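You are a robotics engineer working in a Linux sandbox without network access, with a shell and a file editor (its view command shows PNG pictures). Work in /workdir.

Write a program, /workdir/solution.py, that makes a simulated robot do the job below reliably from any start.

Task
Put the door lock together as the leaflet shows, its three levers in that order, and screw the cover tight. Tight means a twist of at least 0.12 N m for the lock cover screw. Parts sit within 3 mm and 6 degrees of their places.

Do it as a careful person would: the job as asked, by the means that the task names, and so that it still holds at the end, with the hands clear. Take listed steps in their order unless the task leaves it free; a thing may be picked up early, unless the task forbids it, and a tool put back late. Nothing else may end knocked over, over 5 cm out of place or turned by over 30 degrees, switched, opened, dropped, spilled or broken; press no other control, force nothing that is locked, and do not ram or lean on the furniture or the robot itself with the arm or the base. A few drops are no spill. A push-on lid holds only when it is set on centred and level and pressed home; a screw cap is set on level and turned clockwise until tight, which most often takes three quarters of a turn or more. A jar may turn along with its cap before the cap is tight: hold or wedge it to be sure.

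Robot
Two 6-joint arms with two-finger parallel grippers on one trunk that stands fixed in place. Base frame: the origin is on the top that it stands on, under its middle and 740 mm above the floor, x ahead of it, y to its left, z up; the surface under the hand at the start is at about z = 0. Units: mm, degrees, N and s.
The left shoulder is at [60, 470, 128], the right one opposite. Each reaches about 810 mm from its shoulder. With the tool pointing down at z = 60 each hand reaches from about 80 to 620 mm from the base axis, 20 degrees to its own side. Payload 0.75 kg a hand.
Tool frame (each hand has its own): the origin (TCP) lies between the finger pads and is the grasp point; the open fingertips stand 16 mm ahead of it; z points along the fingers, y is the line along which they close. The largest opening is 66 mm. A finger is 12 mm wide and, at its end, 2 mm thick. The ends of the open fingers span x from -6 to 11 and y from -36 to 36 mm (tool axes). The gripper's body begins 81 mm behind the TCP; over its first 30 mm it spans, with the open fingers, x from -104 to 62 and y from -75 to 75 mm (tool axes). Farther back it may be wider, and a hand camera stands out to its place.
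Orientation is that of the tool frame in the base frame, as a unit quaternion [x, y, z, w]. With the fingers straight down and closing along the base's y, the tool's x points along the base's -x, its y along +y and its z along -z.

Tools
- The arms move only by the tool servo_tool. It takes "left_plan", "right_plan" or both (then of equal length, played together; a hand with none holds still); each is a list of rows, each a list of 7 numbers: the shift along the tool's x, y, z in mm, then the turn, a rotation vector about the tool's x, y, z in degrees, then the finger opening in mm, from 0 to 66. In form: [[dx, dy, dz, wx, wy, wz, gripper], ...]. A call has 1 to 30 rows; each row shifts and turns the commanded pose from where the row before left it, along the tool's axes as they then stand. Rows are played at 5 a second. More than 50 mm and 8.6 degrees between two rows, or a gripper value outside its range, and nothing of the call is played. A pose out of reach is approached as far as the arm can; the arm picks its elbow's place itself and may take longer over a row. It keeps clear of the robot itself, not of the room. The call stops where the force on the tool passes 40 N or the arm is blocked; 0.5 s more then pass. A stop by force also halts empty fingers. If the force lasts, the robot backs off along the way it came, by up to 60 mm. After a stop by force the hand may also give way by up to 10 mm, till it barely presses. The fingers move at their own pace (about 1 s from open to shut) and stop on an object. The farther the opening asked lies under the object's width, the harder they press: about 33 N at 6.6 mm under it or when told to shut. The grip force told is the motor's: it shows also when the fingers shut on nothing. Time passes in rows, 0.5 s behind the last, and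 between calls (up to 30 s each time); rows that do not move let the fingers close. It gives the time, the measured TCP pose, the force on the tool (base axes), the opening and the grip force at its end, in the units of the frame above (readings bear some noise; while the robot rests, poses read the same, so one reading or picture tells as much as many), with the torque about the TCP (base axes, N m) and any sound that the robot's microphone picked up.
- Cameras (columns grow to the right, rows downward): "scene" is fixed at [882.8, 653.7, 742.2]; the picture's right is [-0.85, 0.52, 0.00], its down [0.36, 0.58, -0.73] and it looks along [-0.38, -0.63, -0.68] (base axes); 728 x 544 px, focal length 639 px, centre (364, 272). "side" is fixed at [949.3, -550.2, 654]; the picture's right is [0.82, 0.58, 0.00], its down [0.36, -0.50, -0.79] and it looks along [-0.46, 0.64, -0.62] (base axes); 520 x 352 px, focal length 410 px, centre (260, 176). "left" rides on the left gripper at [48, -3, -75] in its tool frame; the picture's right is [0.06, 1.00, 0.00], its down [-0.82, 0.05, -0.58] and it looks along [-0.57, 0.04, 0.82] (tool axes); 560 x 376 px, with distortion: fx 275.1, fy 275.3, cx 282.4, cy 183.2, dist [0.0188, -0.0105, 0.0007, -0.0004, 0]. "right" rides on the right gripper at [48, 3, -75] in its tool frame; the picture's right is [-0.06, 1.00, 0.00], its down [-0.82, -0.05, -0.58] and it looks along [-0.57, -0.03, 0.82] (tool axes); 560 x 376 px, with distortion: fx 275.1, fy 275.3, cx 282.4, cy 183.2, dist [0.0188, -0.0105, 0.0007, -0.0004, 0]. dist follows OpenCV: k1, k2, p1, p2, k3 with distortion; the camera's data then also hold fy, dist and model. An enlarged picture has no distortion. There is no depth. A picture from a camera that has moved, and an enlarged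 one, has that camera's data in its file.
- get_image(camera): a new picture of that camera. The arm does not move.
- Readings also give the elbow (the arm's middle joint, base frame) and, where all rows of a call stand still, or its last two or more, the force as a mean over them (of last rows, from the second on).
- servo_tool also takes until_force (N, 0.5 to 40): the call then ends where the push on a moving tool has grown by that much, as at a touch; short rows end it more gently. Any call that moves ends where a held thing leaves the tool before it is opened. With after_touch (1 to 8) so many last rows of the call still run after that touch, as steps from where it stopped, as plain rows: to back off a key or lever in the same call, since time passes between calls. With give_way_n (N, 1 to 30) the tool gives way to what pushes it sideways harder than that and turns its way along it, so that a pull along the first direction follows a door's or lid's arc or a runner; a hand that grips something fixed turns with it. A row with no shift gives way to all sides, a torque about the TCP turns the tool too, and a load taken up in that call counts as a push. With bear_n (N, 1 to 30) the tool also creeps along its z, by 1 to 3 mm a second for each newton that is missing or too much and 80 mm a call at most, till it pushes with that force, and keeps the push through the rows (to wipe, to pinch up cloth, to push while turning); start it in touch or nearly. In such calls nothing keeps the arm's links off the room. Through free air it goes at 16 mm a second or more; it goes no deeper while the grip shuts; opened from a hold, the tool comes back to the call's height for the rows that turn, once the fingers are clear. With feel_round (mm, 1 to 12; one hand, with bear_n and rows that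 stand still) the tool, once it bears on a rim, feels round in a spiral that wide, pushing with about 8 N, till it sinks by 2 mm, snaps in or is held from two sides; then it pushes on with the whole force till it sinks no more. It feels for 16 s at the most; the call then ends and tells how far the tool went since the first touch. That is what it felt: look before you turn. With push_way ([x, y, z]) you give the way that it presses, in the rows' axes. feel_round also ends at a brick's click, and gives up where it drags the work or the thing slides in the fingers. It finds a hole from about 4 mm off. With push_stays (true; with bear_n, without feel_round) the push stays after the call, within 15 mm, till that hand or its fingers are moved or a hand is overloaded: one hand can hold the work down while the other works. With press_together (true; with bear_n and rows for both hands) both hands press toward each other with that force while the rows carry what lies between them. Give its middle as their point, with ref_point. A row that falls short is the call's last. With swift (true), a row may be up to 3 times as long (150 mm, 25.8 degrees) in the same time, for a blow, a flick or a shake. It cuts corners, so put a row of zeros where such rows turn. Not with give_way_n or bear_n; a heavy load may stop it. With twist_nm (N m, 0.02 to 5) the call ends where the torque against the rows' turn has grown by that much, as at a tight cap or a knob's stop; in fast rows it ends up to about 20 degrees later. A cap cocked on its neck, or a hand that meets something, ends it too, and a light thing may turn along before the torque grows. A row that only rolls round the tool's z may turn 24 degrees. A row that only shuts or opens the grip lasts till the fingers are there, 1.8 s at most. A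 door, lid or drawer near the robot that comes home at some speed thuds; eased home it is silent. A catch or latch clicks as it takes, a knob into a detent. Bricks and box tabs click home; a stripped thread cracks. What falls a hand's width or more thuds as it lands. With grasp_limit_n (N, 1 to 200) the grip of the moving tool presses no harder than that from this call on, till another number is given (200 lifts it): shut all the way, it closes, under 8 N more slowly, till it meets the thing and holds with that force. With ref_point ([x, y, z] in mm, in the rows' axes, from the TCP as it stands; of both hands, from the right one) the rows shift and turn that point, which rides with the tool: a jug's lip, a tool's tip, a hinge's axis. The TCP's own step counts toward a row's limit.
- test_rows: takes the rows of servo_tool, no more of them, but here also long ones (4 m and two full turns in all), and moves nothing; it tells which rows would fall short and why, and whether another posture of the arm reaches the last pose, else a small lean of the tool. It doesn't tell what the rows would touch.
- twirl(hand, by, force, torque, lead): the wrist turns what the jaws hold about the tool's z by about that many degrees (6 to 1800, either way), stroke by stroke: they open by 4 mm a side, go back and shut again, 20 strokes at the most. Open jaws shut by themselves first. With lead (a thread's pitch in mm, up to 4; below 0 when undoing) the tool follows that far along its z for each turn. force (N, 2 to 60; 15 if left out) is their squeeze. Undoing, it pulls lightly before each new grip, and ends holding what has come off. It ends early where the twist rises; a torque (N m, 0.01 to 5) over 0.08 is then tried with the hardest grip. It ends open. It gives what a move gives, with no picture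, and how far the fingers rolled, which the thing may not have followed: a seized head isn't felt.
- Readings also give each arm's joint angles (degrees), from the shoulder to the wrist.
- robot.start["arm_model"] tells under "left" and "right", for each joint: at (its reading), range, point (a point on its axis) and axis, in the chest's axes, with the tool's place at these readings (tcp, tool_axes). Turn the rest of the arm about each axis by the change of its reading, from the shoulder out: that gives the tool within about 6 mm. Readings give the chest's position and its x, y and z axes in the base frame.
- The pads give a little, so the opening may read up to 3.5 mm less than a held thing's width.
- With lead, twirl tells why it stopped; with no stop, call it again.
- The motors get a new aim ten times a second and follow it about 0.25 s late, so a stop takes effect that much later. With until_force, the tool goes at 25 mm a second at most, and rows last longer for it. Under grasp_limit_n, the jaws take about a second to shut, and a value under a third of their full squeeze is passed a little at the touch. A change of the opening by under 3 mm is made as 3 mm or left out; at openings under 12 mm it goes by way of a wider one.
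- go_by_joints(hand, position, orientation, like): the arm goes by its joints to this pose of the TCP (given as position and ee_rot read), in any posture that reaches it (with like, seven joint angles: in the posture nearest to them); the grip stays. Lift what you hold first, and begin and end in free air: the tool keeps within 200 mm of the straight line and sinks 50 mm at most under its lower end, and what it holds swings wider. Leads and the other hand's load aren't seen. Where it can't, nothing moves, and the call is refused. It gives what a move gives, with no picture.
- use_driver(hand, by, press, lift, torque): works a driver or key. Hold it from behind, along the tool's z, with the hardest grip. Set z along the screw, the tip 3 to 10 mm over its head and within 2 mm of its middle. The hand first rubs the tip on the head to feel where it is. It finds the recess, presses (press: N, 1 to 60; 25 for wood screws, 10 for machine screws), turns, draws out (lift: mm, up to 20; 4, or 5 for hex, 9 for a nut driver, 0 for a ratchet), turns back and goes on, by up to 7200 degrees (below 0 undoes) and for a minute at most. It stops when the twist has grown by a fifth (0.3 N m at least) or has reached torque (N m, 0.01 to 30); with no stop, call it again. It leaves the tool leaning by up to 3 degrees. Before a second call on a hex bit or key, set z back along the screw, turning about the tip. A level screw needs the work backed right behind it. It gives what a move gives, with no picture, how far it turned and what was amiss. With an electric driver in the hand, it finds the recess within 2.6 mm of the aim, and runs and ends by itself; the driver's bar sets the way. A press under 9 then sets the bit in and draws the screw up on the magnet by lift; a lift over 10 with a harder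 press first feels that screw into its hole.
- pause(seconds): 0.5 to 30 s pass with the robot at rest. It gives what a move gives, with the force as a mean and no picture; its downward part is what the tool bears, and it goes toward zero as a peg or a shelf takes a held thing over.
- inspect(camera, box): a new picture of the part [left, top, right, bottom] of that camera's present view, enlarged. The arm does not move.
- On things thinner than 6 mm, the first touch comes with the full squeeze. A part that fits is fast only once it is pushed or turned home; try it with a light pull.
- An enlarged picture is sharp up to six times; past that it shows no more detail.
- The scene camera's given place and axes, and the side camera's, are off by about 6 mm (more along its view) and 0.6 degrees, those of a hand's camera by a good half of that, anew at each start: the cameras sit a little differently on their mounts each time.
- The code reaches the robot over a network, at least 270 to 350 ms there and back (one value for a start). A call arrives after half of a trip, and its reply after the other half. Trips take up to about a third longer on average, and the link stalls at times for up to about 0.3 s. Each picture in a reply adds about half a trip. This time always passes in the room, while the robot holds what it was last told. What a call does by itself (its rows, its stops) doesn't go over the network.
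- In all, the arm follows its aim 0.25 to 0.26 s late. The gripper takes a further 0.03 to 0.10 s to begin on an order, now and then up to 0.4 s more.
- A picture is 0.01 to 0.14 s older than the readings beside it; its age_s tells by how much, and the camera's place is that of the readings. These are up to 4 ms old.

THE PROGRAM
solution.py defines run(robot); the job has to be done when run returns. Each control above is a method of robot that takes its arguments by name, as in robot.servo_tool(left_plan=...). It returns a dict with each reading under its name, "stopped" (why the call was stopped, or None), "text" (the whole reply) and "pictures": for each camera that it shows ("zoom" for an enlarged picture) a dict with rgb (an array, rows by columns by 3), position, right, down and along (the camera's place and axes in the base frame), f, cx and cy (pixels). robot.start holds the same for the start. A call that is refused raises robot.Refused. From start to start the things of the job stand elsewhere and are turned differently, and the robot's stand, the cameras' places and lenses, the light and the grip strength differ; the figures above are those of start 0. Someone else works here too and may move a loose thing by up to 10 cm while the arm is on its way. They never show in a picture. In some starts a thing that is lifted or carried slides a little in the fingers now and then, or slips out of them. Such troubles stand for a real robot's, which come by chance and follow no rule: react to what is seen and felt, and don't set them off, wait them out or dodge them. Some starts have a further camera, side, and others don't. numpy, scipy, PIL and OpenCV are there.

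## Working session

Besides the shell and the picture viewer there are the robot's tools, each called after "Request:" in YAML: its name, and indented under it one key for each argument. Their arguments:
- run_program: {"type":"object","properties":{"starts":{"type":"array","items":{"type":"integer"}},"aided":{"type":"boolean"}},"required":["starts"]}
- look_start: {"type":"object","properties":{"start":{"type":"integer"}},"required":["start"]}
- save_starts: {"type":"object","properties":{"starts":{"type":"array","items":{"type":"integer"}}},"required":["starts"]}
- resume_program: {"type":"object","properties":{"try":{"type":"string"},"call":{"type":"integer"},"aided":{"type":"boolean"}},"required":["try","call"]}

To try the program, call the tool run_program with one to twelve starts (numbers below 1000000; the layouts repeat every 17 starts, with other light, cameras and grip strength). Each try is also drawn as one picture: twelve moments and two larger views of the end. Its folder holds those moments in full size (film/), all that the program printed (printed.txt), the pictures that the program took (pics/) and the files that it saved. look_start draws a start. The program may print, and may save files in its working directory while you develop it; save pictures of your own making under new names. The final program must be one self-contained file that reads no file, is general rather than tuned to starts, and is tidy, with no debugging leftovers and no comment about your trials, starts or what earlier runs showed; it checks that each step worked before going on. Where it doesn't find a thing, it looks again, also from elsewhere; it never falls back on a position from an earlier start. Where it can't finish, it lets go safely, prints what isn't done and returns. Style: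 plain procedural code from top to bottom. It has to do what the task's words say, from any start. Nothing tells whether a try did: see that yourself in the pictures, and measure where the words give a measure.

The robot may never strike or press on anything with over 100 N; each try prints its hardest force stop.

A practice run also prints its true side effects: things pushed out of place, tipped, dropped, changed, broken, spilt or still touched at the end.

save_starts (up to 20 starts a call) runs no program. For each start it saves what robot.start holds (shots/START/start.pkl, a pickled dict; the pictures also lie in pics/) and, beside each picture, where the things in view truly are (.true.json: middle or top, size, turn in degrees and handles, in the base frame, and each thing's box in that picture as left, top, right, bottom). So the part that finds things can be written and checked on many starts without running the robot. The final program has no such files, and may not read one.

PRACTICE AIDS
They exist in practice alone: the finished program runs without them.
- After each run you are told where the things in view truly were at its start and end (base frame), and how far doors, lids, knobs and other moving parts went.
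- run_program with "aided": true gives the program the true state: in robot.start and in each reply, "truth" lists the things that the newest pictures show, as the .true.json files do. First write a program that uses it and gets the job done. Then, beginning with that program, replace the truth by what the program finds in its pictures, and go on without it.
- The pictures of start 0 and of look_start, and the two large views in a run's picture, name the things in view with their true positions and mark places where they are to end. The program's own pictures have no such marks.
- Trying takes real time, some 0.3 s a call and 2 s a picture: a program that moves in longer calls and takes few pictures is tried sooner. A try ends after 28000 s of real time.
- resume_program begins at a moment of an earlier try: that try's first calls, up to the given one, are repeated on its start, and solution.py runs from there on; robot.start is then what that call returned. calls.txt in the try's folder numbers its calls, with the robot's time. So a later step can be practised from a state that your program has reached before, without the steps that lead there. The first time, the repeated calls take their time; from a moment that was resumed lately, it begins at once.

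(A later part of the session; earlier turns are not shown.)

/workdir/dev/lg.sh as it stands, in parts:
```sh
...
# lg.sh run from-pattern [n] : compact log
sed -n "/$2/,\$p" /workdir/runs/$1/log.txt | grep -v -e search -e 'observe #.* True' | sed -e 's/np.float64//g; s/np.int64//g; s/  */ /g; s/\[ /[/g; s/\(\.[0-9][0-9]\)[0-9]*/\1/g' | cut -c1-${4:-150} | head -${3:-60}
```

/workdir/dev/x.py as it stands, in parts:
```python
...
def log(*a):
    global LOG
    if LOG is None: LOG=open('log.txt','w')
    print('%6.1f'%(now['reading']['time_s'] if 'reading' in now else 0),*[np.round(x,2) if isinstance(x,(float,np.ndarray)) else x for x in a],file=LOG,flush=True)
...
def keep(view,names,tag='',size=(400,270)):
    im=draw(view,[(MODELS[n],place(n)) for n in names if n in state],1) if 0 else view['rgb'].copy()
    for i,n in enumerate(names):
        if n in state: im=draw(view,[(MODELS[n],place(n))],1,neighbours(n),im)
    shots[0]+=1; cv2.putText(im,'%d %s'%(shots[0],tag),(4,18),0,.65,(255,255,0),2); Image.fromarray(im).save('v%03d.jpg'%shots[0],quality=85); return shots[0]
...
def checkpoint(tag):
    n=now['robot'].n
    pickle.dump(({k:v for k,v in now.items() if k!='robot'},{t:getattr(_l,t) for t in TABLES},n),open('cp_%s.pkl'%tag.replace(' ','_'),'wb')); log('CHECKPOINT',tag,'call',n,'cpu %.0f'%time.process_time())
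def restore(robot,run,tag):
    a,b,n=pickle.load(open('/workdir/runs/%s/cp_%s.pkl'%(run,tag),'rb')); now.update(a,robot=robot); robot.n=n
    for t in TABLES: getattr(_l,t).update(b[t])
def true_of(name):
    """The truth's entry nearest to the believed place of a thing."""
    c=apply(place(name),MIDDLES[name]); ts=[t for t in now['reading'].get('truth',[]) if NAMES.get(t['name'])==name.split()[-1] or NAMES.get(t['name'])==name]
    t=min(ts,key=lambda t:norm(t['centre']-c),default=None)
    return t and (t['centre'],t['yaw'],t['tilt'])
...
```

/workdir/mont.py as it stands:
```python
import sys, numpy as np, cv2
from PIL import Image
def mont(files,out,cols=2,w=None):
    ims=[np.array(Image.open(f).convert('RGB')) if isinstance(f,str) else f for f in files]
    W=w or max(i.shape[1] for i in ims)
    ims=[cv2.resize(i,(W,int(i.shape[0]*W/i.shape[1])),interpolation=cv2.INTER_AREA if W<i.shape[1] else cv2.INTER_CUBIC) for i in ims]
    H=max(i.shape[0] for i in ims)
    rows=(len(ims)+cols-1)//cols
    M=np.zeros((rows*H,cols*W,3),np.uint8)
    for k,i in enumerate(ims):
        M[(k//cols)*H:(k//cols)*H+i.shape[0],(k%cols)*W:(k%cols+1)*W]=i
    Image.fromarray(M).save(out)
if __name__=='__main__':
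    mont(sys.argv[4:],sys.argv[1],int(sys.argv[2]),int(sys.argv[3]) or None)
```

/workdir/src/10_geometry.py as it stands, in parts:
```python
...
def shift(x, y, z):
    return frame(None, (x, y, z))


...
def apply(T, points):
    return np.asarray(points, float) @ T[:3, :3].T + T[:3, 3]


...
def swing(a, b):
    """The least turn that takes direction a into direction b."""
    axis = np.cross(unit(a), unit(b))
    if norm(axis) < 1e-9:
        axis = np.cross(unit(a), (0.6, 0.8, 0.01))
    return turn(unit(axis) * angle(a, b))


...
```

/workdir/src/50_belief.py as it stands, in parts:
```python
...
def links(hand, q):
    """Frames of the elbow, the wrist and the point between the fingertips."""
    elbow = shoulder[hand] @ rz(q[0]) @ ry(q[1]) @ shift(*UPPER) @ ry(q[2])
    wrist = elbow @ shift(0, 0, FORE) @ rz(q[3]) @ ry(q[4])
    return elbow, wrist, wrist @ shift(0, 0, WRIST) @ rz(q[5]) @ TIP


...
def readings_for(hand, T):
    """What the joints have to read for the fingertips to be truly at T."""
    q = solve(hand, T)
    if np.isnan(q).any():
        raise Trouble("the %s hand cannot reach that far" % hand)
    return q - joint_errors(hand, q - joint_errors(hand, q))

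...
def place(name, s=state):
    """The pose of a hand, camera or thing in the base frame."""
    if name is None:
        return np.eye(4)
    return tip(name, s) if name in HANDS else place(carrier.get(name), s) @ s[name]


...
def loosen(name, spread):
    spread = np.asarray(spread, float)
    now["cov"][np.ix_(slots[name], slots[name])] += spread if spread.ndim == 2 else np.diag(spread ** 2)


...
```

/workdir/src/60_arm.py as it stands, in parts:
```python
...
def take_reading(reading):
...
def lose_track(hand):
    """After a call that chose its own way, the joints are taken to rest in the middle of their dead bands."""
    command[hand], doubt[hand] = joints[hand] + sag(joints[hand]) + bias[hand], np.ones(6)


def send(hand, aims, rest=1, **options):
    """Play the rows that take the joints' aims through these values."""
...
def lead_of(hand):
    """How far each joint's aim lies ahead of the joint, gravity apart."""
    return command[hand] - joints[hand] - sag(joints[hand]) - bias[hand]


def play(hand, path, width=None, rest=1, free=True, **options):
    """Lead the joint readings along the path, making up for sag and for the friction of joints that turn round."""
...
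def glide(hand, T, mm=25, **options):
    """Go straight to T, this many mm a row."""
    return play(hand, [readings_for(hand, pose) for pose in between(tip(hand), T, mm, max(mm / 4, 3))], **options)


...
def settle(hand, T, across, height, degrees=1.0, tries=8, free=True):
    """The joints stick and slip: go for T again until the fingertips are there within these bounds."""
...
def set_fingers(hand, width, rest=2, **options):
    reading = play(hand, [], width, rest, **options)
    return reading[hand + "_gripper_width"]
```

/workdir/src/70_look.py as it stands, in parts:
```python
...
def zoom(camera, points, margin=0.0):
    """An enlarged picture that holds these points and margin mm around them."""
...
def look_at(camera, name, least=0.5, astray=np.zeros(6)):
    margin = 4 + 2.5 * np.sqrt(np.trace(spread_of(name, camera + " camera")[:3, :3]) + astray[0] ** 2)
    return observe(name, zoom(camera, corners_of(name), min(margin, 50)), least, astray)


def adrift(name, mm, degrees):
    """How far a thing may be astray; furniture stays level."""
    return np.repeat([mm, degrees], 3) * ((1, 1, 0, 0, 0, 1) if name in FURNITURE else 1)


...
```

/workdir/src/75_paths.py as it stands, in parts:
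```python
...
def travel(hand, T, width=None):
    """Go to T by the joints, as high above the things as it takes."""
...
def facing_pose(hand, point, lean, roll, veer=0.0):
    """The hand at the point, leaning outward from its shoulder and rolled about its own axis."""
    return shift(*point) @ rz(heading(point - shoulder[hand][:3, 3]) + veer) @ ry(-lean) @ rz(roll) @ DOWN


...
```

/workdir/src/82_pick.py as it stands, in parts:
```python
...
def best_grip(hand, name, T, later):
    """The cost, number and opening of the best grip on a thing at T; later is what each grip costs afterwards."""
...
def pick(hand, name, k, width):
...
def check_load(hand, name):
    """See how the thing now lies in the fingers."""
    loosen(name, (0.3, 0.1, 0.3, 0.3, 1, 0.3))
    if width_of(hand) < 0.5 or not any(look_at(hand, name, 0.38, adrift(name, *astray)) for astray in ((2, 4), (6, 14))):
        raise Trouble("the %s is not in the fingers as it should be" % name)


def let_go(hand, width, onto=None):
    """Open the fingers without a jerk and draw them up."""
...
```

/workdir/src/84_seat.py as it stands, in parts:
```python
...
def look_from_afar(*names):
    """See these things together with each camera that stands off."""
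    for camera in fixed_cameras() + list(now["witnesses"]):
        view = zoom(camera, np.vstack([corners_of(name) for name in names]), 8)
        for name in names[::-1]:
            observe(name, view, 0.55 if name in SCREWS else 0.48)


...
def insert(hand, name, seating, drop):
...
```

```bash
cd /workdir && grep -v -e observe -e saw -e CHECK runs/024_start0/log.txt | sed -e 's/np.float64//g; s/  */ /g; s/\.0\([],]\)/\1/g' | cut -c1-190 | head -90
```

```text
 682.2 settle True calls 1 [ 0.72 0.46 0.18 0.01 -0.05 0.26]
 682.2 start 0 q6 -157.9 lead 0.12 Mz 0.04 F [1, -1.8, 5.3] w 17.7 0.1 in hand [-2.4 -0.71] z 46.5 ([410, 80, 48], 100, 0) ([378, 83, 25], 180, 0) 
 683.4 shut q6 -157.9 lead 0.13 Mz 0.01 F [2, -2, 5.9] w 7.8 33.3 in hand [-2.36 0.99] z 46.3 ([410, 80, 48], 99, 0) ([378, 83, 25], 180, 0) 
 689.2 ROLLED q6 151.7 lead 0.47 Mz 0.05 F [0.3, -2.2, 6.8] w 7.8 33.2 in hand [-1.97 1.03] z 46.2 ([410, 81, 48], 158, 0) ([378, 83, 25], 180, 0) 
 701.3 settle True calls 5 [-0.33 -0.38 0.37 -0.03 0.01 -0.21]
 701.3 start 1 q6 -158.1 lead -0.20 Mz -0.01 F [4.7, -4.9, 0.3] w 17.1 0.1 in hand [-1.89 0.52] z 46.3 ([410, 81, 48], 158, 0) ([378, 83, 25], 180, 0) 
 702.5 shut q6 -158.1 lead -0.15 Mz -0.04 F [2.3, -3, 0.1] w 7.8 32.9 in hand [-1.62 -0.26] z 46.7 ([410, 81, 48], 158, 0) ([378, 83, 25], 180, 0) 
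 708.7 ROLLED q6 151.1 lead 0.60 Mz 0.03 F [1.9, -2.6, -0.3] w 7.8 32.8 in hand [-0. 3.1] z 46.3 ([409, 84, 47], -140, 0) ([377, 85, 25], -179, 0) 
 715.7 settle True calls 1 [0.31 0.26 0.27 0.07 0.04 0.02]
 715.7 start 2 q6 -157.9 lead 0.33 Mz 0.0 F [4.1, -5.1, -1.3] w 16.7 0.1 in hand [-2.33 -0.28] z 46.4 ([409, 84, 47], -140, 0) ([377, 85, 25], -179, 0) 
 716.9 shut q6 -158.0 lead 0.41 Mz 0.02 F [3.8, -5.6, 0.1] w 7.8 33.0 in hand [-1.67 0.06] z 46.5 ([409, 84, 47], -140, 0) ([377, 85, 25], -179, 0) 
 722.7 ROLLED q6 151.7 lead 0.74 Mz 0.05 F [1.2, -0.6, -1] w 7.8 32.6 in hand [0.85 4.63] z 46.5 ([408, 88, 46], -83, 0) ([376, 88, 25], -178, 0) 
 729.6 settle True calls 1 [ 0.21 0.58 -0.51 -0.02 -0.1 -0.25]
 729.6 start 3 q6 -158.2 lead -0.12 Mz -0.06 F [3.8, -3.9, 0.2] w 16.7 0.0 in hand [-2.65 -0.31] z 47.2 ([408, 88, 46], -83, 0) ([376, 88, 25], -178, 0) 
 730.9 shut q6 -158.2 lead -0.08 Mz -0.02 F [5, -6.7, -0.5] w 7.8 33.0 in hand [-2.58 0.2 ] z 47.3 ([408, 88, 46], -83, 0) ([376, 88, 25], -178, 0) 
 736.3 ROLLED q6 150.9 lead 0.75 Mz 0.09 F [1.2, -3, 0] w 7.8 32.7 in hand [-0.64 4.05] z 46.6 ([408, 90, 46], -30, 0) ([376, 90, 25], -177, 0) 
 741.3 settle True calls 0 [-0.41 0.52 -0.63 -0.25 -0.03 0.31]
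 741.3 start 4 q6 -157.7 lead -0.02 Mz -0.04 F [2.3, -1.9, -0.8] w 16.7 0.1 in hand [-2.75 0.33] z 47.3 ([408, 90, 46], -30, 0) ([376, 90, 25], -177, 0) 
 743.2 shut q6 -157.6 lead -0.07 Mz -0.03 F [0.5, -0.3, 0] w 7.8 33.0 in hand [-2.96 0.21] z 47.6 ([408, 90, 46], -30, 0) ([376, 90, 25], -177, 0) 
 748.6 ROLLED q6 151.9 lead 0.36 Mz 0.07 F [-1, 1, 0.3] w 7.8 33.4 in hand [-1.6 3.05] z 46.9 ([407, 91, 45], 22, 0) ([375, 91, 25], -176, 0) 
 755.5 settle True calls 1 [-0.32 0.64 0.11 -0.12 0.01 -0.19]
 755.5 start 5 q6 -158.1 lead -0.12 Mz -0.06 F [4.5, -5.1, -0.1] w 17.1 0.1 in hand [-2.86 0.18] z 46.6 ([407, 91, 45], 22, 0) ([375, 91, 25], -176, 0) 
 756.7 shut q6 -158.1 lead -0.06 Mz -0.04 F [4.7, -5.1, -0.1] w 7.8 33.1 in hand [-2.52 0.08] z 46.6 ([407, 91, 45], 22, 0) ([375, 91, 25], -176, 0) 
 758.5 step q6 -128.1 lead 0.85 Mz 0.08 F [4.4, -4.8, 0.5] w 7.8 32.7 in hand [-2.03 -0.26] z 46.6 ([407, 91, 45], -7, 0) ([375, 91, 25], -176, 0) 
 760.3 step q6 -96.9 lead 0.72 Mz 0.1 F [5, -4.7, 0.1] w 7.8 33.2 in hand [-1.78 -1.55] z 46.6 ([407, 92, 45], -38, 0) ([375, 92, 25], -176, 0) 
 762.1 step q6 -65.7 lead 0.51 Mz 0.09 F [4, -5.1, 1.2] w 7.8 32.9 in hand [-2.67 -2.52] z 46.5 ([407, 92, 45], -68, 0) ([375, 92, 25], -176, 0) 
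 764.0 step q6 -34.8 lead 0.55 Mz 0.08 F [4.1, -4.3, -0.4] w 7.8 33.2 in hand [-4.78 -3.4 ] z 46.4 ([407, 94, 45], -97, 0) ([375, 93, 25], -175, 0) 
 765.9 step q6 -3.8 lead 0.56 Mz 0.06 F [1.3, -0.3, 0] w 7.8 33.1 in hand [-6.84 -2.3 ] z 46.4 ([407, 94, 45], -126, 0) ([374, 93, 25], -175, 0) 
 767.7 step q6 27.1 lead 0.66 Mz 0.09 F [2.4, -2.5, 0.1] w 7.8 33.7 in hand [-7.38 0.1 ] z 46.5 ([407, 94, 45], -156, 0) ([374, 93, 25], -175, 0) 
 769.5 step q6 57.9 lead 0.92 Mz 0.11 F [1.5, -2.8, -0.4] w 7.8 33.3 in hand [-6.65 2.46] z 46.5 ([407, 94, 44], 174, 0) ([374, 93, 25], -175, 0) 
 771.4 step q6 89.1 lead 0.73 Mz 0.04 F [2.1, -2.3, 0.8] w 7.8 33.3 in hand [-4.99 4.13] z 46.4 ([407, 94, 44], 144, 0) ([374, 93, 25], -175, 0) 
 773.2 step q6 120.3 lead 0.48 Mz 0.08 F [0.1, -1.4, -1.3] w 7.8 33.4 in hand [-2.44 4.63] z 46.5 ([407, 94, 44], 113, 0) ([374, 93, 25], -175, 0) 
 775.0 step q6 151.4 lead 0.41 Mz 0.08 F [0.2, 0.1, -0.4] w 7.8 33.0 in hand [-0.3 3.94] z 46.4 ([407, 94, 44], 83, 0) ([374, 93, 25], -175, 0) 
 782.0 settle True calls 1 [-0.66 -0.27 -0.08 -0.09 0.21 -0.39]
 782.0 start 6 q6 -158.4 lead 0.03 Mz -0.02 F [4.1, -4.7, 0] w 16.7 0.1 in hand [-2.11 0.79] z 46.8 ([407, 94, 44], 83, 0) ([374, 93, 25], -175, 0) 
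 783.2 shut q6 -158.2 lead -0.13 Mz -0.05 F [4.1, -5, 0] w 7.8 33.7 in hand [-2.03 0.64] z 46.7 ([407, 94, 44], 83, 0) ([374, 93, 25], -175, 0) 
 785.0 step q6 -127.7 lead 0.33 Mz 0.09 F [4.1, -4.3, -0.6] w 7.8 32.7 in hand [-0.9 -0.22] z 46.7 ([406, 95, 44], 53, 0) ([374, 94, 25], -175, 0) 
 786.8 step q6 -96.7 lead 0.36 Mz 0.07 F [4.1, -4.1, 0.8] w 7.8 32.6 in hand [-0.61 -2.05] z 46.6 ([406, 95, 44], 22, 0) ([374, 94, 25], -174, 0) 
 788.6 step q6 -65.9 lead 0.54 Mz 0.09 F [5.2, -5.3, -0.1] w 7.8 33.6 in hand [-1.93 -3.32] z 46.5 ([406, 96, 44], -8, 0) ([374, 95, 25], -174, 0) 
 790.5 step q6 -35.0 lead 0.69 Mz 0.08 F [6.4, -6.5, 0.4] w 7.8 33.2 in hand [-3.88 -3.29] z 46.4 ([406, 96, 44], -39, 0) ([374, 95, 25], -174, 0) 
 792.4 step q6 -4.1 lead 0.72 Mz 0.13 F [4.4, -5.8, -0.2] w 7.8 32.9 in hand [-5.52 -2.32] z 46.5 ([406, 96, 44], -70, 0) ([374, 95, 25], -174, 0) 
 794.2 step q6 27.2 lead 0.50 Mz 0.1 F [1.8, -2.6, 0.1] w 7.8 33.5 in hand [-8.27 0. ] z 46.5 ([406, 98, 44], -100, 0) ([374, 96, 25], -173, 0) 
 796.0 step q6 58.4 lead 0.27 Mz 0.05 F [1.9, -2.9, -0.4] w 7.8 32.9 in hand [-7.69 3.01] z 46.4 ([406, 98, 44], -131, 0) ([374, 96, 25], -173, 0) 
 797.9 step q6 89.3 lead 0.35 Mz 0.07 F [2.1, -2.3, 0.6] w 7.8 33.0 in hand [-5.45 5.28] z 46.4 ([406, 98, 44], -161, 0) ([374, 96, 25], -173, 0) 
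 799.7 step q6 120.3 lead 0.35 Mz 0.08 F [0, -1.1, 0] w 7.8 32.9 in hand [-2.37 5.81] z 46.6 ([406, 98, 44], 170, 0) ([374, 96, 25], -173, 0) 
 801.5 step q6 151.3 lead 0.36 Mz 0.09 F [0, -0.3, -0.1] w 7.8 33.4 in hand [0.56 4.82] z 46.6 ([406, 98, 44], 139, 0) ([374, 96, 25], -173, 0) 
 810.8 settle True calls 3 [ 0.35 0.09 -0.39 0.02 -0.08 -0.04]
 810.8 start 7 q6 -157.9 lead 0.34 Mz 0.01 F [2.5, -4.3, -0.7] w 16.7 0.2 in hand [-2.14 -0.31] z 47.1 ([406, 98, 44], 139, 0) ([374, 96, 25], -173, 0) 
 812.0 shut q6 -157.9 lead 0.33 Mz 0.05 F [0, -1.3, -0.5] w 7.4 32.8 in hand [-1.67 0.54] z 47.5 ([406, 98, 44], 139, 0) ([374, 96, 25], -173, 0) 
 813.8 step q6 -127.0 lead 0.49 Mz 0.09 F [2, -2.5, -0.8] w 7.4 33.0 in hand [-0.82 -0.2 ] z 47.5 ([406, 98, 44], 109, 0) ([374, 96, 25], -173, 0) 
 815.6 step q6 -96.0 lead 0.43 Mz 0.05 F [4.5, -5.1, -0.3] w 7.4 32.7 in hand [ 0.26 -1.08] z 47.5 ([406, 98, 44], 99, 0) ([374, 96, 25], -173, 0) 
 817.5 step q6 -65.1 lead 0.56 Mz 0.11 F [4.6, -5.3, 0.9] w 7.4 33.1 in hand [-0.66 -1.86] z 47.5 ([405, 98, 44], 99, 0) ([373, 96, 25], -173, 0) 
 819.4 step q6 -34.1 lead 0.55 Mz 0.11 F [6.1, -6.7, 0.5] w 7.4 32.8 in hand [-3.75 -2.74] z 47.6 ([405, 99, 44], 99, 0) ([373, 97, 25], -173, 0) 
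 821.2 step q6 -3.1 lead 0.55 Mz 0.1 F [2.6, -2.9, -0.5] w 7.8 33.1 in hand [-6.92 -1.42] z 47.4 ([405, 99, 44], 98, 0) ([373, 97, 25], -173, 0) 
 823.0 step q6 28.0 lead 0.49 Mz 0.06 F [1.3, -1.4, -0.2] w 7.8 33.1 in hand [-8.07 -0.19] z 47.7 ([405, 99, 44], 98, 0) ([373, 97, 25], -173, 0) 
 824.8 step q6 58.8 lead 0.63 Mz 0.05 F [-0.8, 1.8, -0.7] w 6.5 33.5 in hand [-9.84 1.57] z 47.6 ([405, 99, 44], 98, 0) ([373, 97, 25], -173, 0) 
 826.6 step q6 89.8 lead -0.00 Mz 0.04 F [2.4, -1.2, -0.3] w 0.0 25.7 in hand [-10.64 4.1 ] z 47.8 ([404, 98, 44], 104, 0) ([372, 96, 25], -173, 0) stopped in row 5 (left hand): the held thi
 828.5 step q6 120.3 lead 0.46 Mz 0.07 F [-1.8, 2.1, -1.6] w 0.0 26.3 in hand [-7.73 7.53] z 47.8 ([404, 98, 44], 104, 0) ([372, 96, 25], -173, 0) 
 830.3 step q6 151.2 lead 0.58 Mz 0.0 F [0.6, -1, -0.3] w 0.0 25.0 in hand [-4.24 7.9 ] z 47.8 ([404, 98, 44], 104, 0) ([372, 96, 25], -173, 0) 
 848.5 settle True calls 10 [ 1.21 0.56 -0.01 -0.02 0.11 0.17]
 848.5 start 8 q6 -157.8 lead 0.35 Mz 0.03 F [-5, 4.6, 1.8] w 17.1 0.0 in hand [-2.34 -1.24] z 46.7 ([404, 98, 44], 104, 0) ([372, 96, 25], -173, 0) 
 849.6 shut q6 -157.8 lead 0.35 Mz 0.01 F [-3.7, 4.2, 1.7] w 7.8 33.0 in hand [-2.01 0.04] z 46.6 ([404, 98, 44], 104, 0) ([372, 96, 25], -173, 0) 
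 851.5 step q6 -126.9 lead 0.45 Mz 0.1 F [-0.9, 1.1, 3.3] w 7.8 33.2 in hand [-2.62 -0.79] z 46.5 ([404, 98, 44], 104, 0) ([372, 96, 25], -173, 0) 
 853.4 step q6 -95.9 lead 0.47 Mz 0.1 F [-2.5, 2.3, 2.2] w 7.8 33.2 in hand [-3.16 -1.25] z 46.5 ([404, 98, 44], 103, 0) ([372, 96, 25], -173, 0) 
 855.2 step q6 -65.0 lead 0.54 Mz 0.1 F [-2.3, 1.2, 0.5] w 7.8 32.5 in hand [-3.02 -1.18] z 46.6 ([404, 98, 44], 102, 0) ([372, 96, 25], -173, 0) 
 857.1 step q6 -33.8 lead 0.32 Mz 0.13 F [-2.8, 1.9, -0.3] w 7.8 33.3 in hand [-4.45 -0.52] z 46.6 ([404, 98, 44], 102, 0) ([372, 96, 25], -173, 0) 
 858.9 step q6 -2.8 lead 0.34 Mz 0.09 F [-1.6, 1.5, 2.2] w 7.8 32.9 in hand [-3.73 0.19] z 46.5 ([404, 98, 44], 102, 0) ([372, 96, 25], -173, 0) 
 860.7 step q6 28.3 lead 0.28 Mz 0.07 F [-1.8, 1.1, 3] w 7.8 32.4 in hand [-3.54 0.8 ] z 46.5 ([404, 98, 44], 101, 0) ([372, 96, 25], -173, 0) 
 862.6 step q6 59.4 lead 0.12 Mz 0.11 F [-2, 1.1, 5.4] w 7.8 33.4 in hand [-2.65 1.22] z 46.4 ([404, 98, 44], 101, 0) ([372, 96, 25], -173, 0) 
 864.4 step q6 90.3 lead 0.24 Mz 0.09 F [-0.8, 0.7, 3.8] w 7.8 33.4 in hand [-2.2 1.57] z 46.5 ([404, 98, 44], 101, 0) ([372, 96, 25], -173, 0) 
 866.3 step q6 121.3 lead 0.26 Mz 0.11 F [-1.5, 1.9, 3] w 7.8 33.1 in hand [-3.27 1.2 ] z 46.3 ([404, 98, 44], 101, 0) ([372, 96, 25], -173, 0) 
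 868.1 step q6 152.2 lead 0.40 Mz 0.11 F [0.4, 0.5, 2.3] w 7.8 32.5 in hand [-3.85 0.38] z 46.3 ([404, 98, 44], 101, 0) ([372, 96, 25], -173, 0) 
 877.8 [-0.02 0.57 -0.04 0.53 0.39 0.5 ]
```

```bash
cd /workdir && grep CHECK runs/024_start0/log.txt | tail -3; cat > solution.py <<'EOF'
import sys; sys.path.insert(0,'/workdir/dev')
from x import *
def roll(hand,degrees,step=23,rest=1,**o):
    n=int(np.ceil(abs(degrees)/step)); w=float(opening[hand])
    r=take_reading(now['robot'].servo_tool(**{hand+'_plan':[[0,0,0,0,0,degrees/n,w]]*n+[[0,0,0,0,0,0,w]]*rest},**o))
    command[hand]=command[hand]+np.r_[0,0,0,0,0,degrees]
    if r['stopped']: lose_track(hand)
    return r
def run(robot):
    robot=rec.Rec(robot); restore(robot,'024_start0','s8'); h='left'; s='first screw'
    def goal(up): 
        p=apply(place('cover'),(*SCREW_HOLES[0],2.4+up))
        return facing_pose(h,p,0,100)@shift(3,0,0)
    def say(tag):
        r=now['reading']; log(tag,'q6 %.1f lead %.2f'%(joints[h][5],lead_of(h)[5]),'Mz',r[h+'_wrist_torque'][2],'w',r[h+'_gripper_width'],'z %.1f'%tip(h)[2,3],true_of(s),true_of('case'),r['stopped'] or '')
    try:
        travel(h,goal(3),18)
        for tw,step in ((.03,5),(.06,5),(.09,5),(.13,5),(.17,5),(.22,5),(.09,23),(.13,23),(.2,23)):
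            look_at(h,'cover',.42,adrift('cover',1,1)); settle(h,goal(.9),.9,.6,1,12); say('start %s %s'%(tw,step))
            set_fingers(h,0,2); q=joints[h][5]
            r=roll(h,70,step,0,twist_nm=tw); say('ROLLED')
            set_fingers(h,17,2); roll(h,q-joints[h][5]); loosen('case',(1,1,0,0,0,.5))
        settle(h,goal(.9),.9,.6,1,12)
        r=take_reading(robot.twirl(hand=h,by=200,force=60,torque=.2,lead=.8)); log(r['text']); say('twirl'); lose_track(h)
    except Trouble as e:
        log('TROUBLE',e)
EOF
```

```text
 782.0 CHECKPOINT s6 call 515 cpu 3
 810.8 CHECKPOINT s7 call 532 cpu 4
 848.5 CHECKPOINT s8 call 556 cpu 4
```

```bash
cd /workdir && head -3 runs/024_start0/calls.txt | cut -c1-150; grep -n "848\." runs/024_start0/calls.txt | cut -c1-150; tail -2 runs/024_start0/calls.txt | cut -c1-150
```

```text
1 4.6 s servo_tool
2 5.7 s servo_tool
3 6.0 s inspect
556:556 848.5 s servo_tool
574 878.7 s inspect
575 879.4 s inspect
```

Request:
resume_program:
  try: "024_start0"
  call: 556
  aided: true

```text
start 0: the program ran to its end; ended at 971 s after 65 calls; force stops 0; side effects: lock cover is still touched; lock screw0 is still touched; picture: runs/025_start0/film.png
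truly, at the start (base frame, mm): rim lock case middle [482.0, 22.0, 25.0], turned -151.0 degrees; latch bolt middle [326.0, -237.0, 14.0], turned 140.0 degrees; latch spring middle [382.0, -165.0, 14.0], turned 77.0 degrees; spindle follower middle [405.0, -319.0, 17.0], turned -101.0 degrees; dead bolt middle [430.0, -220.0, 25.0], turned 90.0 degrees; brass lock lever middle [530.0, -272.0, 19.0], turned 90.0 degrees; blued lock lever middle [485.0, -272.0, 19.0], turned 90.0 degrees; copper lock lever middle [575.0, -272.0, 19.0], turned 90.0 degrees; lock cover middle [500.0, 390.0, 19.0], turned -101.0 degrees; lock cover screw middle [483.0, 269.0, 13.0], turned 119.0 degrees; lock cover screw middle [458.0, 172.0, 4.0], turned 117.0 degrees; lock leaflet middle [179.0, 97.0, 133.0], turned 91.0 degrees; short screwdriver middle [380.0, 346.0, 57.0], turned -78.0 degrees; lock cover board middle [461.0, 299.0, 23.0], turned 97.0 degrees; lock parts board middle [470.0, -220.0, 9.0], turned 90.0 degrees
truly, at the end (base frame, mm): rim lock case middle [372.0, 96.0, 25.0], turned -174.0 degrees; latch bolt middle [326.0, -237.0, 14.0], turned 140.0 degrees; latch spring middle [382.0, -165.0, 14.0], turned 77.0 degrees; spindle follower middle [405.0, -319.0, 17.0], turned -101.0 degrees; dead bolt middle [430.0, -220.0, 25.0], turned 90.0 degrees; brass lock lever middle [530.0, -272.0, 19.0], turned 90.0 degrees; blued lock lever middle [485.0, -272.0, 19.0], turned 90.0 degrees; copper lock lever middle [575.0, -272.0, 19.0], turned 90.0 degrees; lock cover middle [371.0, 96.0, 51.0], turned -173.0 degrees; lock cover screw middle [404.0, 97.0, 44.0], turned 98.0 degrees; lock cover screw middle [317.0, 102.0, 48.0], turned -170.0 degrees; lock cover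 board middle [462.0, 298.0, 23.0], turned 97.0 degrees; lock leaflet middle [174.0, 97.0, 133.0], turned 92.0 degrees; short screwdriver middle [381.0, 345.0, 57.0], turned -78.0 degrees; lock parts board middle [470.0, -220.0, 9.0], turned 90.0 degrees
```

```bash
cd /workdir && grep -v -e observe -e saw -e CHECK -e settle runs/025_start0/log.txt | sed -e 's/np.float64//g; s/  */ /g; s/\.0\([],]\)/\1/g' | cut -c1-420 | head -60
```

```text
 853.0 start 0.03 5 q6 -102.9 lead -0.29 Mz -0.01 w 17.1 z 46.5 ([404, 98, 44], 104, 0) ([372, 96, 25], -173, 0) 
 855.5 ROLLED q6 -100.9 lead 0.00 Mz -0.07 w 7.8 z 46.5 ([403, 98, 44], 108, 0) ([371, 97, 25], -173, 0) stopped in row 3 (left hand): the torque grew by the amount asked; the commanded pose is now the measured one
 857.9 start 0.06 5 q6 -102.9 lead 0.33 Mz -0.06 w 16.7 z 46.7 ([403, 98, 44], 108, 0) ([371, 97, 25], -173, 0) 
 862.5 ROLLED q6 -82.4 lead 0.00 Mz -0.12 w 7.8 z 46.8 ([403, 98, 44], 105, 0) ([371, 97, 25], -173, 0) stopped in row 6 (left hand): the torque grew by the amount asked; the commanded pose is now the measured one
 865.0 start 0.09 5 q6 -103.0 lead 0.35 Mz -0.02 w 16.7 z 46.8 ([403, 98, 44], 105, 0) ([371, 97, 25], -173, 0) 
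 872.9 ROLLED q6 -33.9 lead 1.27 Mz 0.13 w 7.4 z 47.2 ([403, 98, 44], 101, 0) ([371, 97, 25], -173, 0) 
 875.9 start 0.13 5 q6 -102.9 lead 0.54 Mz -0.04 w 17.4 z 47.4 ([403, 98, 44], 101, 0) ([371, 97, 25], -173, 0) 
 883.3 ROLLED q6 -33.9 lead 1.57 Mz 0.16 w 7.4 z 47.6 ([403, 98, 44], 100, 0) ([371, 97, 25], -173, 0) 
 891.9 start 0.17 5 q6 -103.0 lead -0.15 Mz -0.03 w 17.4 z 46.6 ([403, 98, 44], 100, 0) ([371, 97, 25], -173, 0) 
 899.0 ROLLED q6 -33.5 lead 0.34 Mz 0.11 w 7.8 z 46.6 ([403, 99, 44], 99, 0) ([371, 97, 25], -173, 0) 
 905.1 start 0.22 5 q6 -102.8 lead -0.29 Mz -0.07 w 17.4 z 46.6 ([403, 99, 44], 99, 0) ([371, 97, 25], -173, 0) 
 911.8 ROLLED q6 -33.5 lead 0.46 Mz 0.12 w 7.8 z 46.5 ([403, 99, 44], 99, 0) ([371, 97, 25], -173, 0) 
 919.1 start 0.09 23 q6 -102.7 lead 0.31 Mz 0.06 w 17.7 z 46.7 ([403, 98, 44], 99, 0) ([371, 97, 25], -173, 0) 
 923.0 ROLLED q6 -33.0 lead 0.62 Mz 0.11 w 7.8 z 46.5 ([403, 99, 44], 99, 0) ([371, 97, 25], -173, 0) 
 930.2 start 0.13 23 q6 -102.7 lead -0.30 Mz -0.01 w 17.7 z 46.7 ([403, 99, 44], 99, 0) ([371, 97, 25], -173, 0) 
 933.9 ROLLED q6 -34.0 lead 1.03 Mz 0.16 w 7.8 z 46.8 ([403, 99, 44], 99, 0) ([371, 97, 25], -173, 0) 
 936.9 start 0.2 23 q6 -101.9 lead -0.43 Mz -0.1 w 17.7 z 47.1 ([403, 99, 44], 99, 0) ([371, 97, 25], -173, 0) 
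 941.1 ROLLED q6 -32.9 lead 0.51 Mz 0.16 w 7.4 z 47.4 ([403, 99, 44], 98, 0) ([371, 97, 25], -173, 0) 
 970.5 time_s: 970.5
left_position: [404.8, 100.6, 62.2]
left_ee_rot: [0.721, 0.693, -0.007, 0.01]
left_contact_force: [-1.9, 2.6, 1.6]
left_mean force: [-1.07, 1.36, 3.45]
left_wrist_torque: [0, 0.04, -0.01]
left_gripper_width: 0.0
left_grasp_force: 25.6
left_joint angles: [46.7, 33.1, 0, 73.4, 0.8, 72.4, -45.9]
left_elbow: [207, 315, 347.1]
right_position: [336.3, -96.2, 181.2]
right_ee_rot: [-0.643, 0.677, 0.257, 0.25]
right_contact_force: [-0.3, 0, 0.7]
right_mean force: [0.06, -0.25, 0.14]
right_wrist_torque: [0, -0.01, 0.02]
right_gripper_width: 66.0
right_grasp_force: 0.1
right_joint angles: [41.2, 3.9, 0, 104.4, 41.4, 48.9, -67.5]
right_elbow: [120.1, -417.9, 422.8]
chest position: [-0.1, 0.1, 127.9]
chest axes: [[1, 0, 0], [0, 1, 0], [0, 0, 1]]
fingers rolled: 150.0
strokes: 2
stopped: the grip shut on nothing
 970.5 twirl q6 45.9 lead -148.26 Mz -0.01 w 0.0 z 46.5 ([404, 97, 44], 98, 0) ([372, 96, 25], -174, 0) the grip shut on nothing
```

```bash
cd /workdir
cat > solution.py <<'EOF'
import sys; sys.path.insert(0,'/workdir/dev')
from x import *
def run(robot):
    robot=rec.Rec(robot); restore(robot,'024_start0','s8'); h='left'; s='first screw'
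    def goal(up): 
        p=apply(place('cover'),(*SCREW_HOLES[0],6.5+up))
        return facing_pose(h,p,0,60)@swing(state['driver'][:3,2],-UP)@shift(*-state['driver'][:3,3])
    def say(tag):
        r=now['reading']; log(tag,'q6 %.1f lead %.2f'%(joints[h][5],lead_of(h)[5]),'Mz',r[h+'_wrist_torque'][2],'F',r[h+'_contact_force'],'w',r[h+'_gripper_width'],'tip',(inv(place('cover'))@place('driver'))[:3,3]-(*SCREW_HOLES[0],6.5),true_of(s),true_of('driver'),true_of('case'),r['stopped'] or '')
    try:
        let_go(h,18); loosen(s,(.1,.1,4,.1,.1,.1)); state[s]=shift(*SCREW_HOLES[0],36.2)
        c,k,w=best_grip(h,'driver',place('driver'),FROM_BEHIND); pick(h,'driver',k,w); log('in hand',state['driver'][:3,2:].T); checkpoint('driver')
        travel(h,goal(22))
        for up in (12,3):
            check_load(h,'driver'); look_at(h,'cover',.42,adrift('cover',1,1)); look_from_afar('driver','cover')
            settle(h,goal(up),.7,1.2,.8,10); say('up'); log('in hand',state['driver'][:3,2:].T)
        checkpoint('aimed')
        v=zoom(h,apply(place(s),(0,0,14)),14); keep(v,['driver',s],'aim')
        v=zoom('right',apply(place(s),(0,0,14)),14); keep(v,['driver',s],'aim')
        for up in (0,-3,-6,-9):
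            play(h,[readings_for(h,goal(up))],free=False); say('down %d'%up)
        v=zoom('right',apply(place(s),(0,0,14)),14); Image.fromarray(v['rgb']).save('a.jpg')
        checkpoint('pressed')
        for j in range(14):
            P=apply(place('cover'),(*SCREW_HOLES[0],0)); C=links(h,command[h])[2]
            send(h,[command[h]+(0,0,0,0,0,10)]); say('roll')
            if now['reading'][h+'_wrist_torque'][2]>.35: break
        v=zoom('right',apply(place(s),(0,0,14)),14); Image.fromarray(v['rgb']).save('b.jpg')
        glide(h,shift(0,0,20)@tip(h),5,free=False); check_load(h,'driver'); say('lifted'); log('in hand',state['driver'][:3,2:].T)
    except Trouble as e:
        log('TROUBLE',e)
EOF
```

```text
(no output)
```

Request:
resume_program:
  try: "024_start0"
  call: 556
  aided: true

```text
start 0: the program ran to its end; ended at 902 s after 46 calls; force stops 0; side effects: lock driver is still touched; picture: runs/026_start0/film.png
truly, at the start (base frame, mm): rim lock case middle [482.0, 22.0, 25.0], turned -151.0 degrees; latch bolt middle [326.0, -237.0, 14.0], turned 140.0 degrees; latch spring middle [382.0, -165.0, 14.0], turned 77.0 degrees; spindle follower middle [405.0, -319.0, 17.0], turned -101.0 degrees; dead bolt middle [430.0, -220.0, 25.0], turned 90.0 degrees; brass lock lever middle [530.0, -272.0, 19.0], turned 90.0 degrees; blued lock lever middle [485.0, -272.0, 19.0], turned 90.0 degrees; copper lock lever middle [575.0, -272.0, 19.0], turned 90.0 degrees; lock cover middle [500.0, 390.0, 19.0], turned -101.0 degrees; lock cover screw middle [483.0, 269.0, 13.0], turned 119.0 degrees; lock cover screw middle [458.0, 172.0, 4.0], turned 117.0 degrees; lock leaflet middle [179.0, 97.0, 133.0], turned 91.0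 degrees; short screwdriver middle [380.0, 346.0, 57.0], turned -78.0 degrees; lock cover board middle [461.0, 299.0, 23.0], turned 97.0 degrees; lock parts board middle [470.0, -220.0, 9.0], turned 90.0 degrees
truly, at the end (base frame, mm): rim lock case middle [374.0, 99.0, 25.0], turned -175.0 degrees; latch bolt middle [326.0, -237.0, 14.0], turned 140.0 degrees; latch spring middle [382.0, -165.0, 14.0], turned 77.0 degrees; spindle follower middle [405.0, -319.0, 17.0], turned -101.0 degrees; dead bolt middle [430.0, -220.0, 25.0], turned 90.0 degrees; brass lock lever middle [530.0, -272.0, 19.0], turned 90.0 degrees; blued lock lever middle [485.0, -272.0, 19.0], turned 90.0 degrees; copper lock lever middle [575.0, -272.0, 19.0], turned 90.0 degrees; lock cover middle [374.0, 99.0, 51.0], turned -174.0 degrees; lock cover screw middle [407.0, 100.0, 43.0], turned 65.0 degrees; lock cover screw middle [320.0, 106.0, 48.0], turned -171.0 degrees; short screwdriver middle [401.0, 96.0, 115.0], turned -122.0 degrees; lock leaflet middle [174.0, 97.0, 133.0], turned 92.0 degrees; lock cover board middle [460.0, 298.0, 23.0], turned 97.0 degrees; lock parts board middle [470.0, -220.0, 9.0], turned 90.0 degrees
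```

```bash
cd /workdir && grep -v -e 'observe.*True' -e saw -e settle runs/026_start0/log.txt | sed -e 's/np.float64//g; s/  */ /g; s/\.0\([],]\)/\1/g' | cut -c1-220 | head -60; ls runs/026_start0
```

```text
 852.9 best_grip left driver ((0.0021409011239055618), np.int64(1), 47) lean 2 [ 3.5 -0. 64. ]
 864.1 grasp left [370.24 348.43 72.15] F [0.3 0.6 5.4] M [ 0.04 0.05 -0.04] w 30.4 32.9 None
 866.5 in hand [[ 0.02 -0. -1. ]
 [-5.11 0.22 63.36]]
 866.5 CHECKPOINT driver call 568 cpu 2
 876.8 up q6 -62.1 lead -0.02 Mz 0.05 F [5.4, -5.5, 0.6] w 30.4 tip [ 0.04 0.85 11.81] ([404, 98, 44], 104, 0) ([402, 95, 110], -93, 83) ([372, 96, 25], -173, 0) 
 876.8 in hand [[ 0.02 0. -1. ]
 [-4.68 -0.13 62.93]]
 876.8 observe #14 cover scene False share 0.48 len 1845
 887.1 up q6 -62.7 lead 0.34 Mz 0.06 F [-3.7, 4, -2.2] w 30.4 tip [ 0.15 -0.55 3.42] ([404, 98, 44], 104, 0) ([404, 95, 101], -92, 83) ([372, 96, 25], -173, 0) 
 887.1 in hand [[ 0.01 0. -1. ]
 [-4.43 -0.27 62.71]]
 887.1 CHECKPOINT aimed call 588 cpu 4
 889.4 down 0 q6 -62.6 lead 0.22 Mz 0.0 F [1.5, -2.4, 6.4] w 30.4 tip [-0.96 0.59 -2.11] ([404, 98, 44], 104, 0) ([404, 95, 96], -89, 83) ([372, 96, 25], -173, 0) 
 890.7 down -3 q6 -62.6 lead -0.40 Mz -0.07 F [5.4, -5.1, -0.4] w 30.4 tip [-0.91 0.67 -2.02] ([404, 98, 44], 104, 0) ([405, 95, 96], -90, 83) ([372, 96, 25], -173, 0) 
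 891.9 down -6 q6 -62.8 lead -0.18 Mz -0.06 F [3.4, -4, 2.7] w 30.4 tip [-1. 0.78 -2.04] ([404, 98, 44], 104, 0) ([404, 95, 96], -89, 83) ([372, 96, 25], -173, 0) 
 893.1 down -9 q6 -62.5 lead 0.22 Mz 0.08 F [1.1, -0.3, 12.2] w 30.4 tip [-0.99 0.79 -2.14] ([404, 98, 44], 104, 0) ([404, 95, 96], -89, 83) ([372, 96, 25], -173, 0) 
 893.1 CHECKPOINT pressed call 595 cpu 4
 895.0 roll q6 -52.6 lead 0.29 Mz 0.13 F [0.6, 1.2, 12.7] w 30.4 tip [-1.33 0.83 -2.18] ([404, 98, 44], 96, 0) ([404, 95, 96], -99, 83) ([372, 96, 25], -173, 0) 
 896.5 roll q6 -43.0 lead 0.69 Mz 0.28 F [-0.4, -0.9, 11.6] w 30.4 tip [-1.65 1.07 -1.95] ([404, 98, 44], 86, 0) ([403, 95, 96], -108, 82) ([372, 96, 25], -173, 0) 
 897.9 roll q6 -33.2 lead 0.88 Mz 0.32 F [-0.8, 1.3, 9.2] w 30.4 tip [-1.79 1.53 -1.92] ([404, 98, 44], 77, 0) ([403, 95, 96], -118, 82) ([372, 96, 25], -173, 0) 
 899.3 roll q6 -23.2 lead 0.87 Mz 0.4 F [-3.3, 1.9, 7.6] w 30.4 tip [-1.65 1.9 -1.89] ([404, 98, 44], 67, 0) ([402, 95, 96], -127, 82) ([372, 96, 25], -173, 0) 
 901.6 lifted q6 -23.4 lead -0.15 Mz -0.01 F [0.6, 0.3, -3.3] w 30.4 tip [ 0.13 0.75 15.64] ([406, 100, 44], 65, 0) ([401, 96, 113], -124, 82) ([374, 99, 25], -175, 0) 
 901.6 in hand [[ 0.02 0. -1. ]
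 [-4.74 -0.08 62.88]]
a.jpg
b.jpg
calls.txt
cp_aimed.pkl
cp_driver.pkl
cp_pressed.pkl
film
film.png
log.pkl
log.txt
pics
printed.txt
solution.py
v001.jpg
v002.jpg
v003.jpg
v004.jpg
v005.jpg
v006.jpg
v007.jpg
v008.jpg
v009.jpg
v010.jpg
v011.jpg
v012.jpg
v013.jpg
v014.jpg
v015.jpg
v016.jpg
v017.jpg
v018.jpg
v019.jpg
v020.jpg
v021.jpg
v022.jpg
```

```bash
cd /workdir && python mont.py m1.png 2 560 runs/026_start0/v021.jpg runs/026_start0/v022.jpg runs/026_start0/a.jpg runs/026_start0/b.jpg
```

```text
(no output)
```

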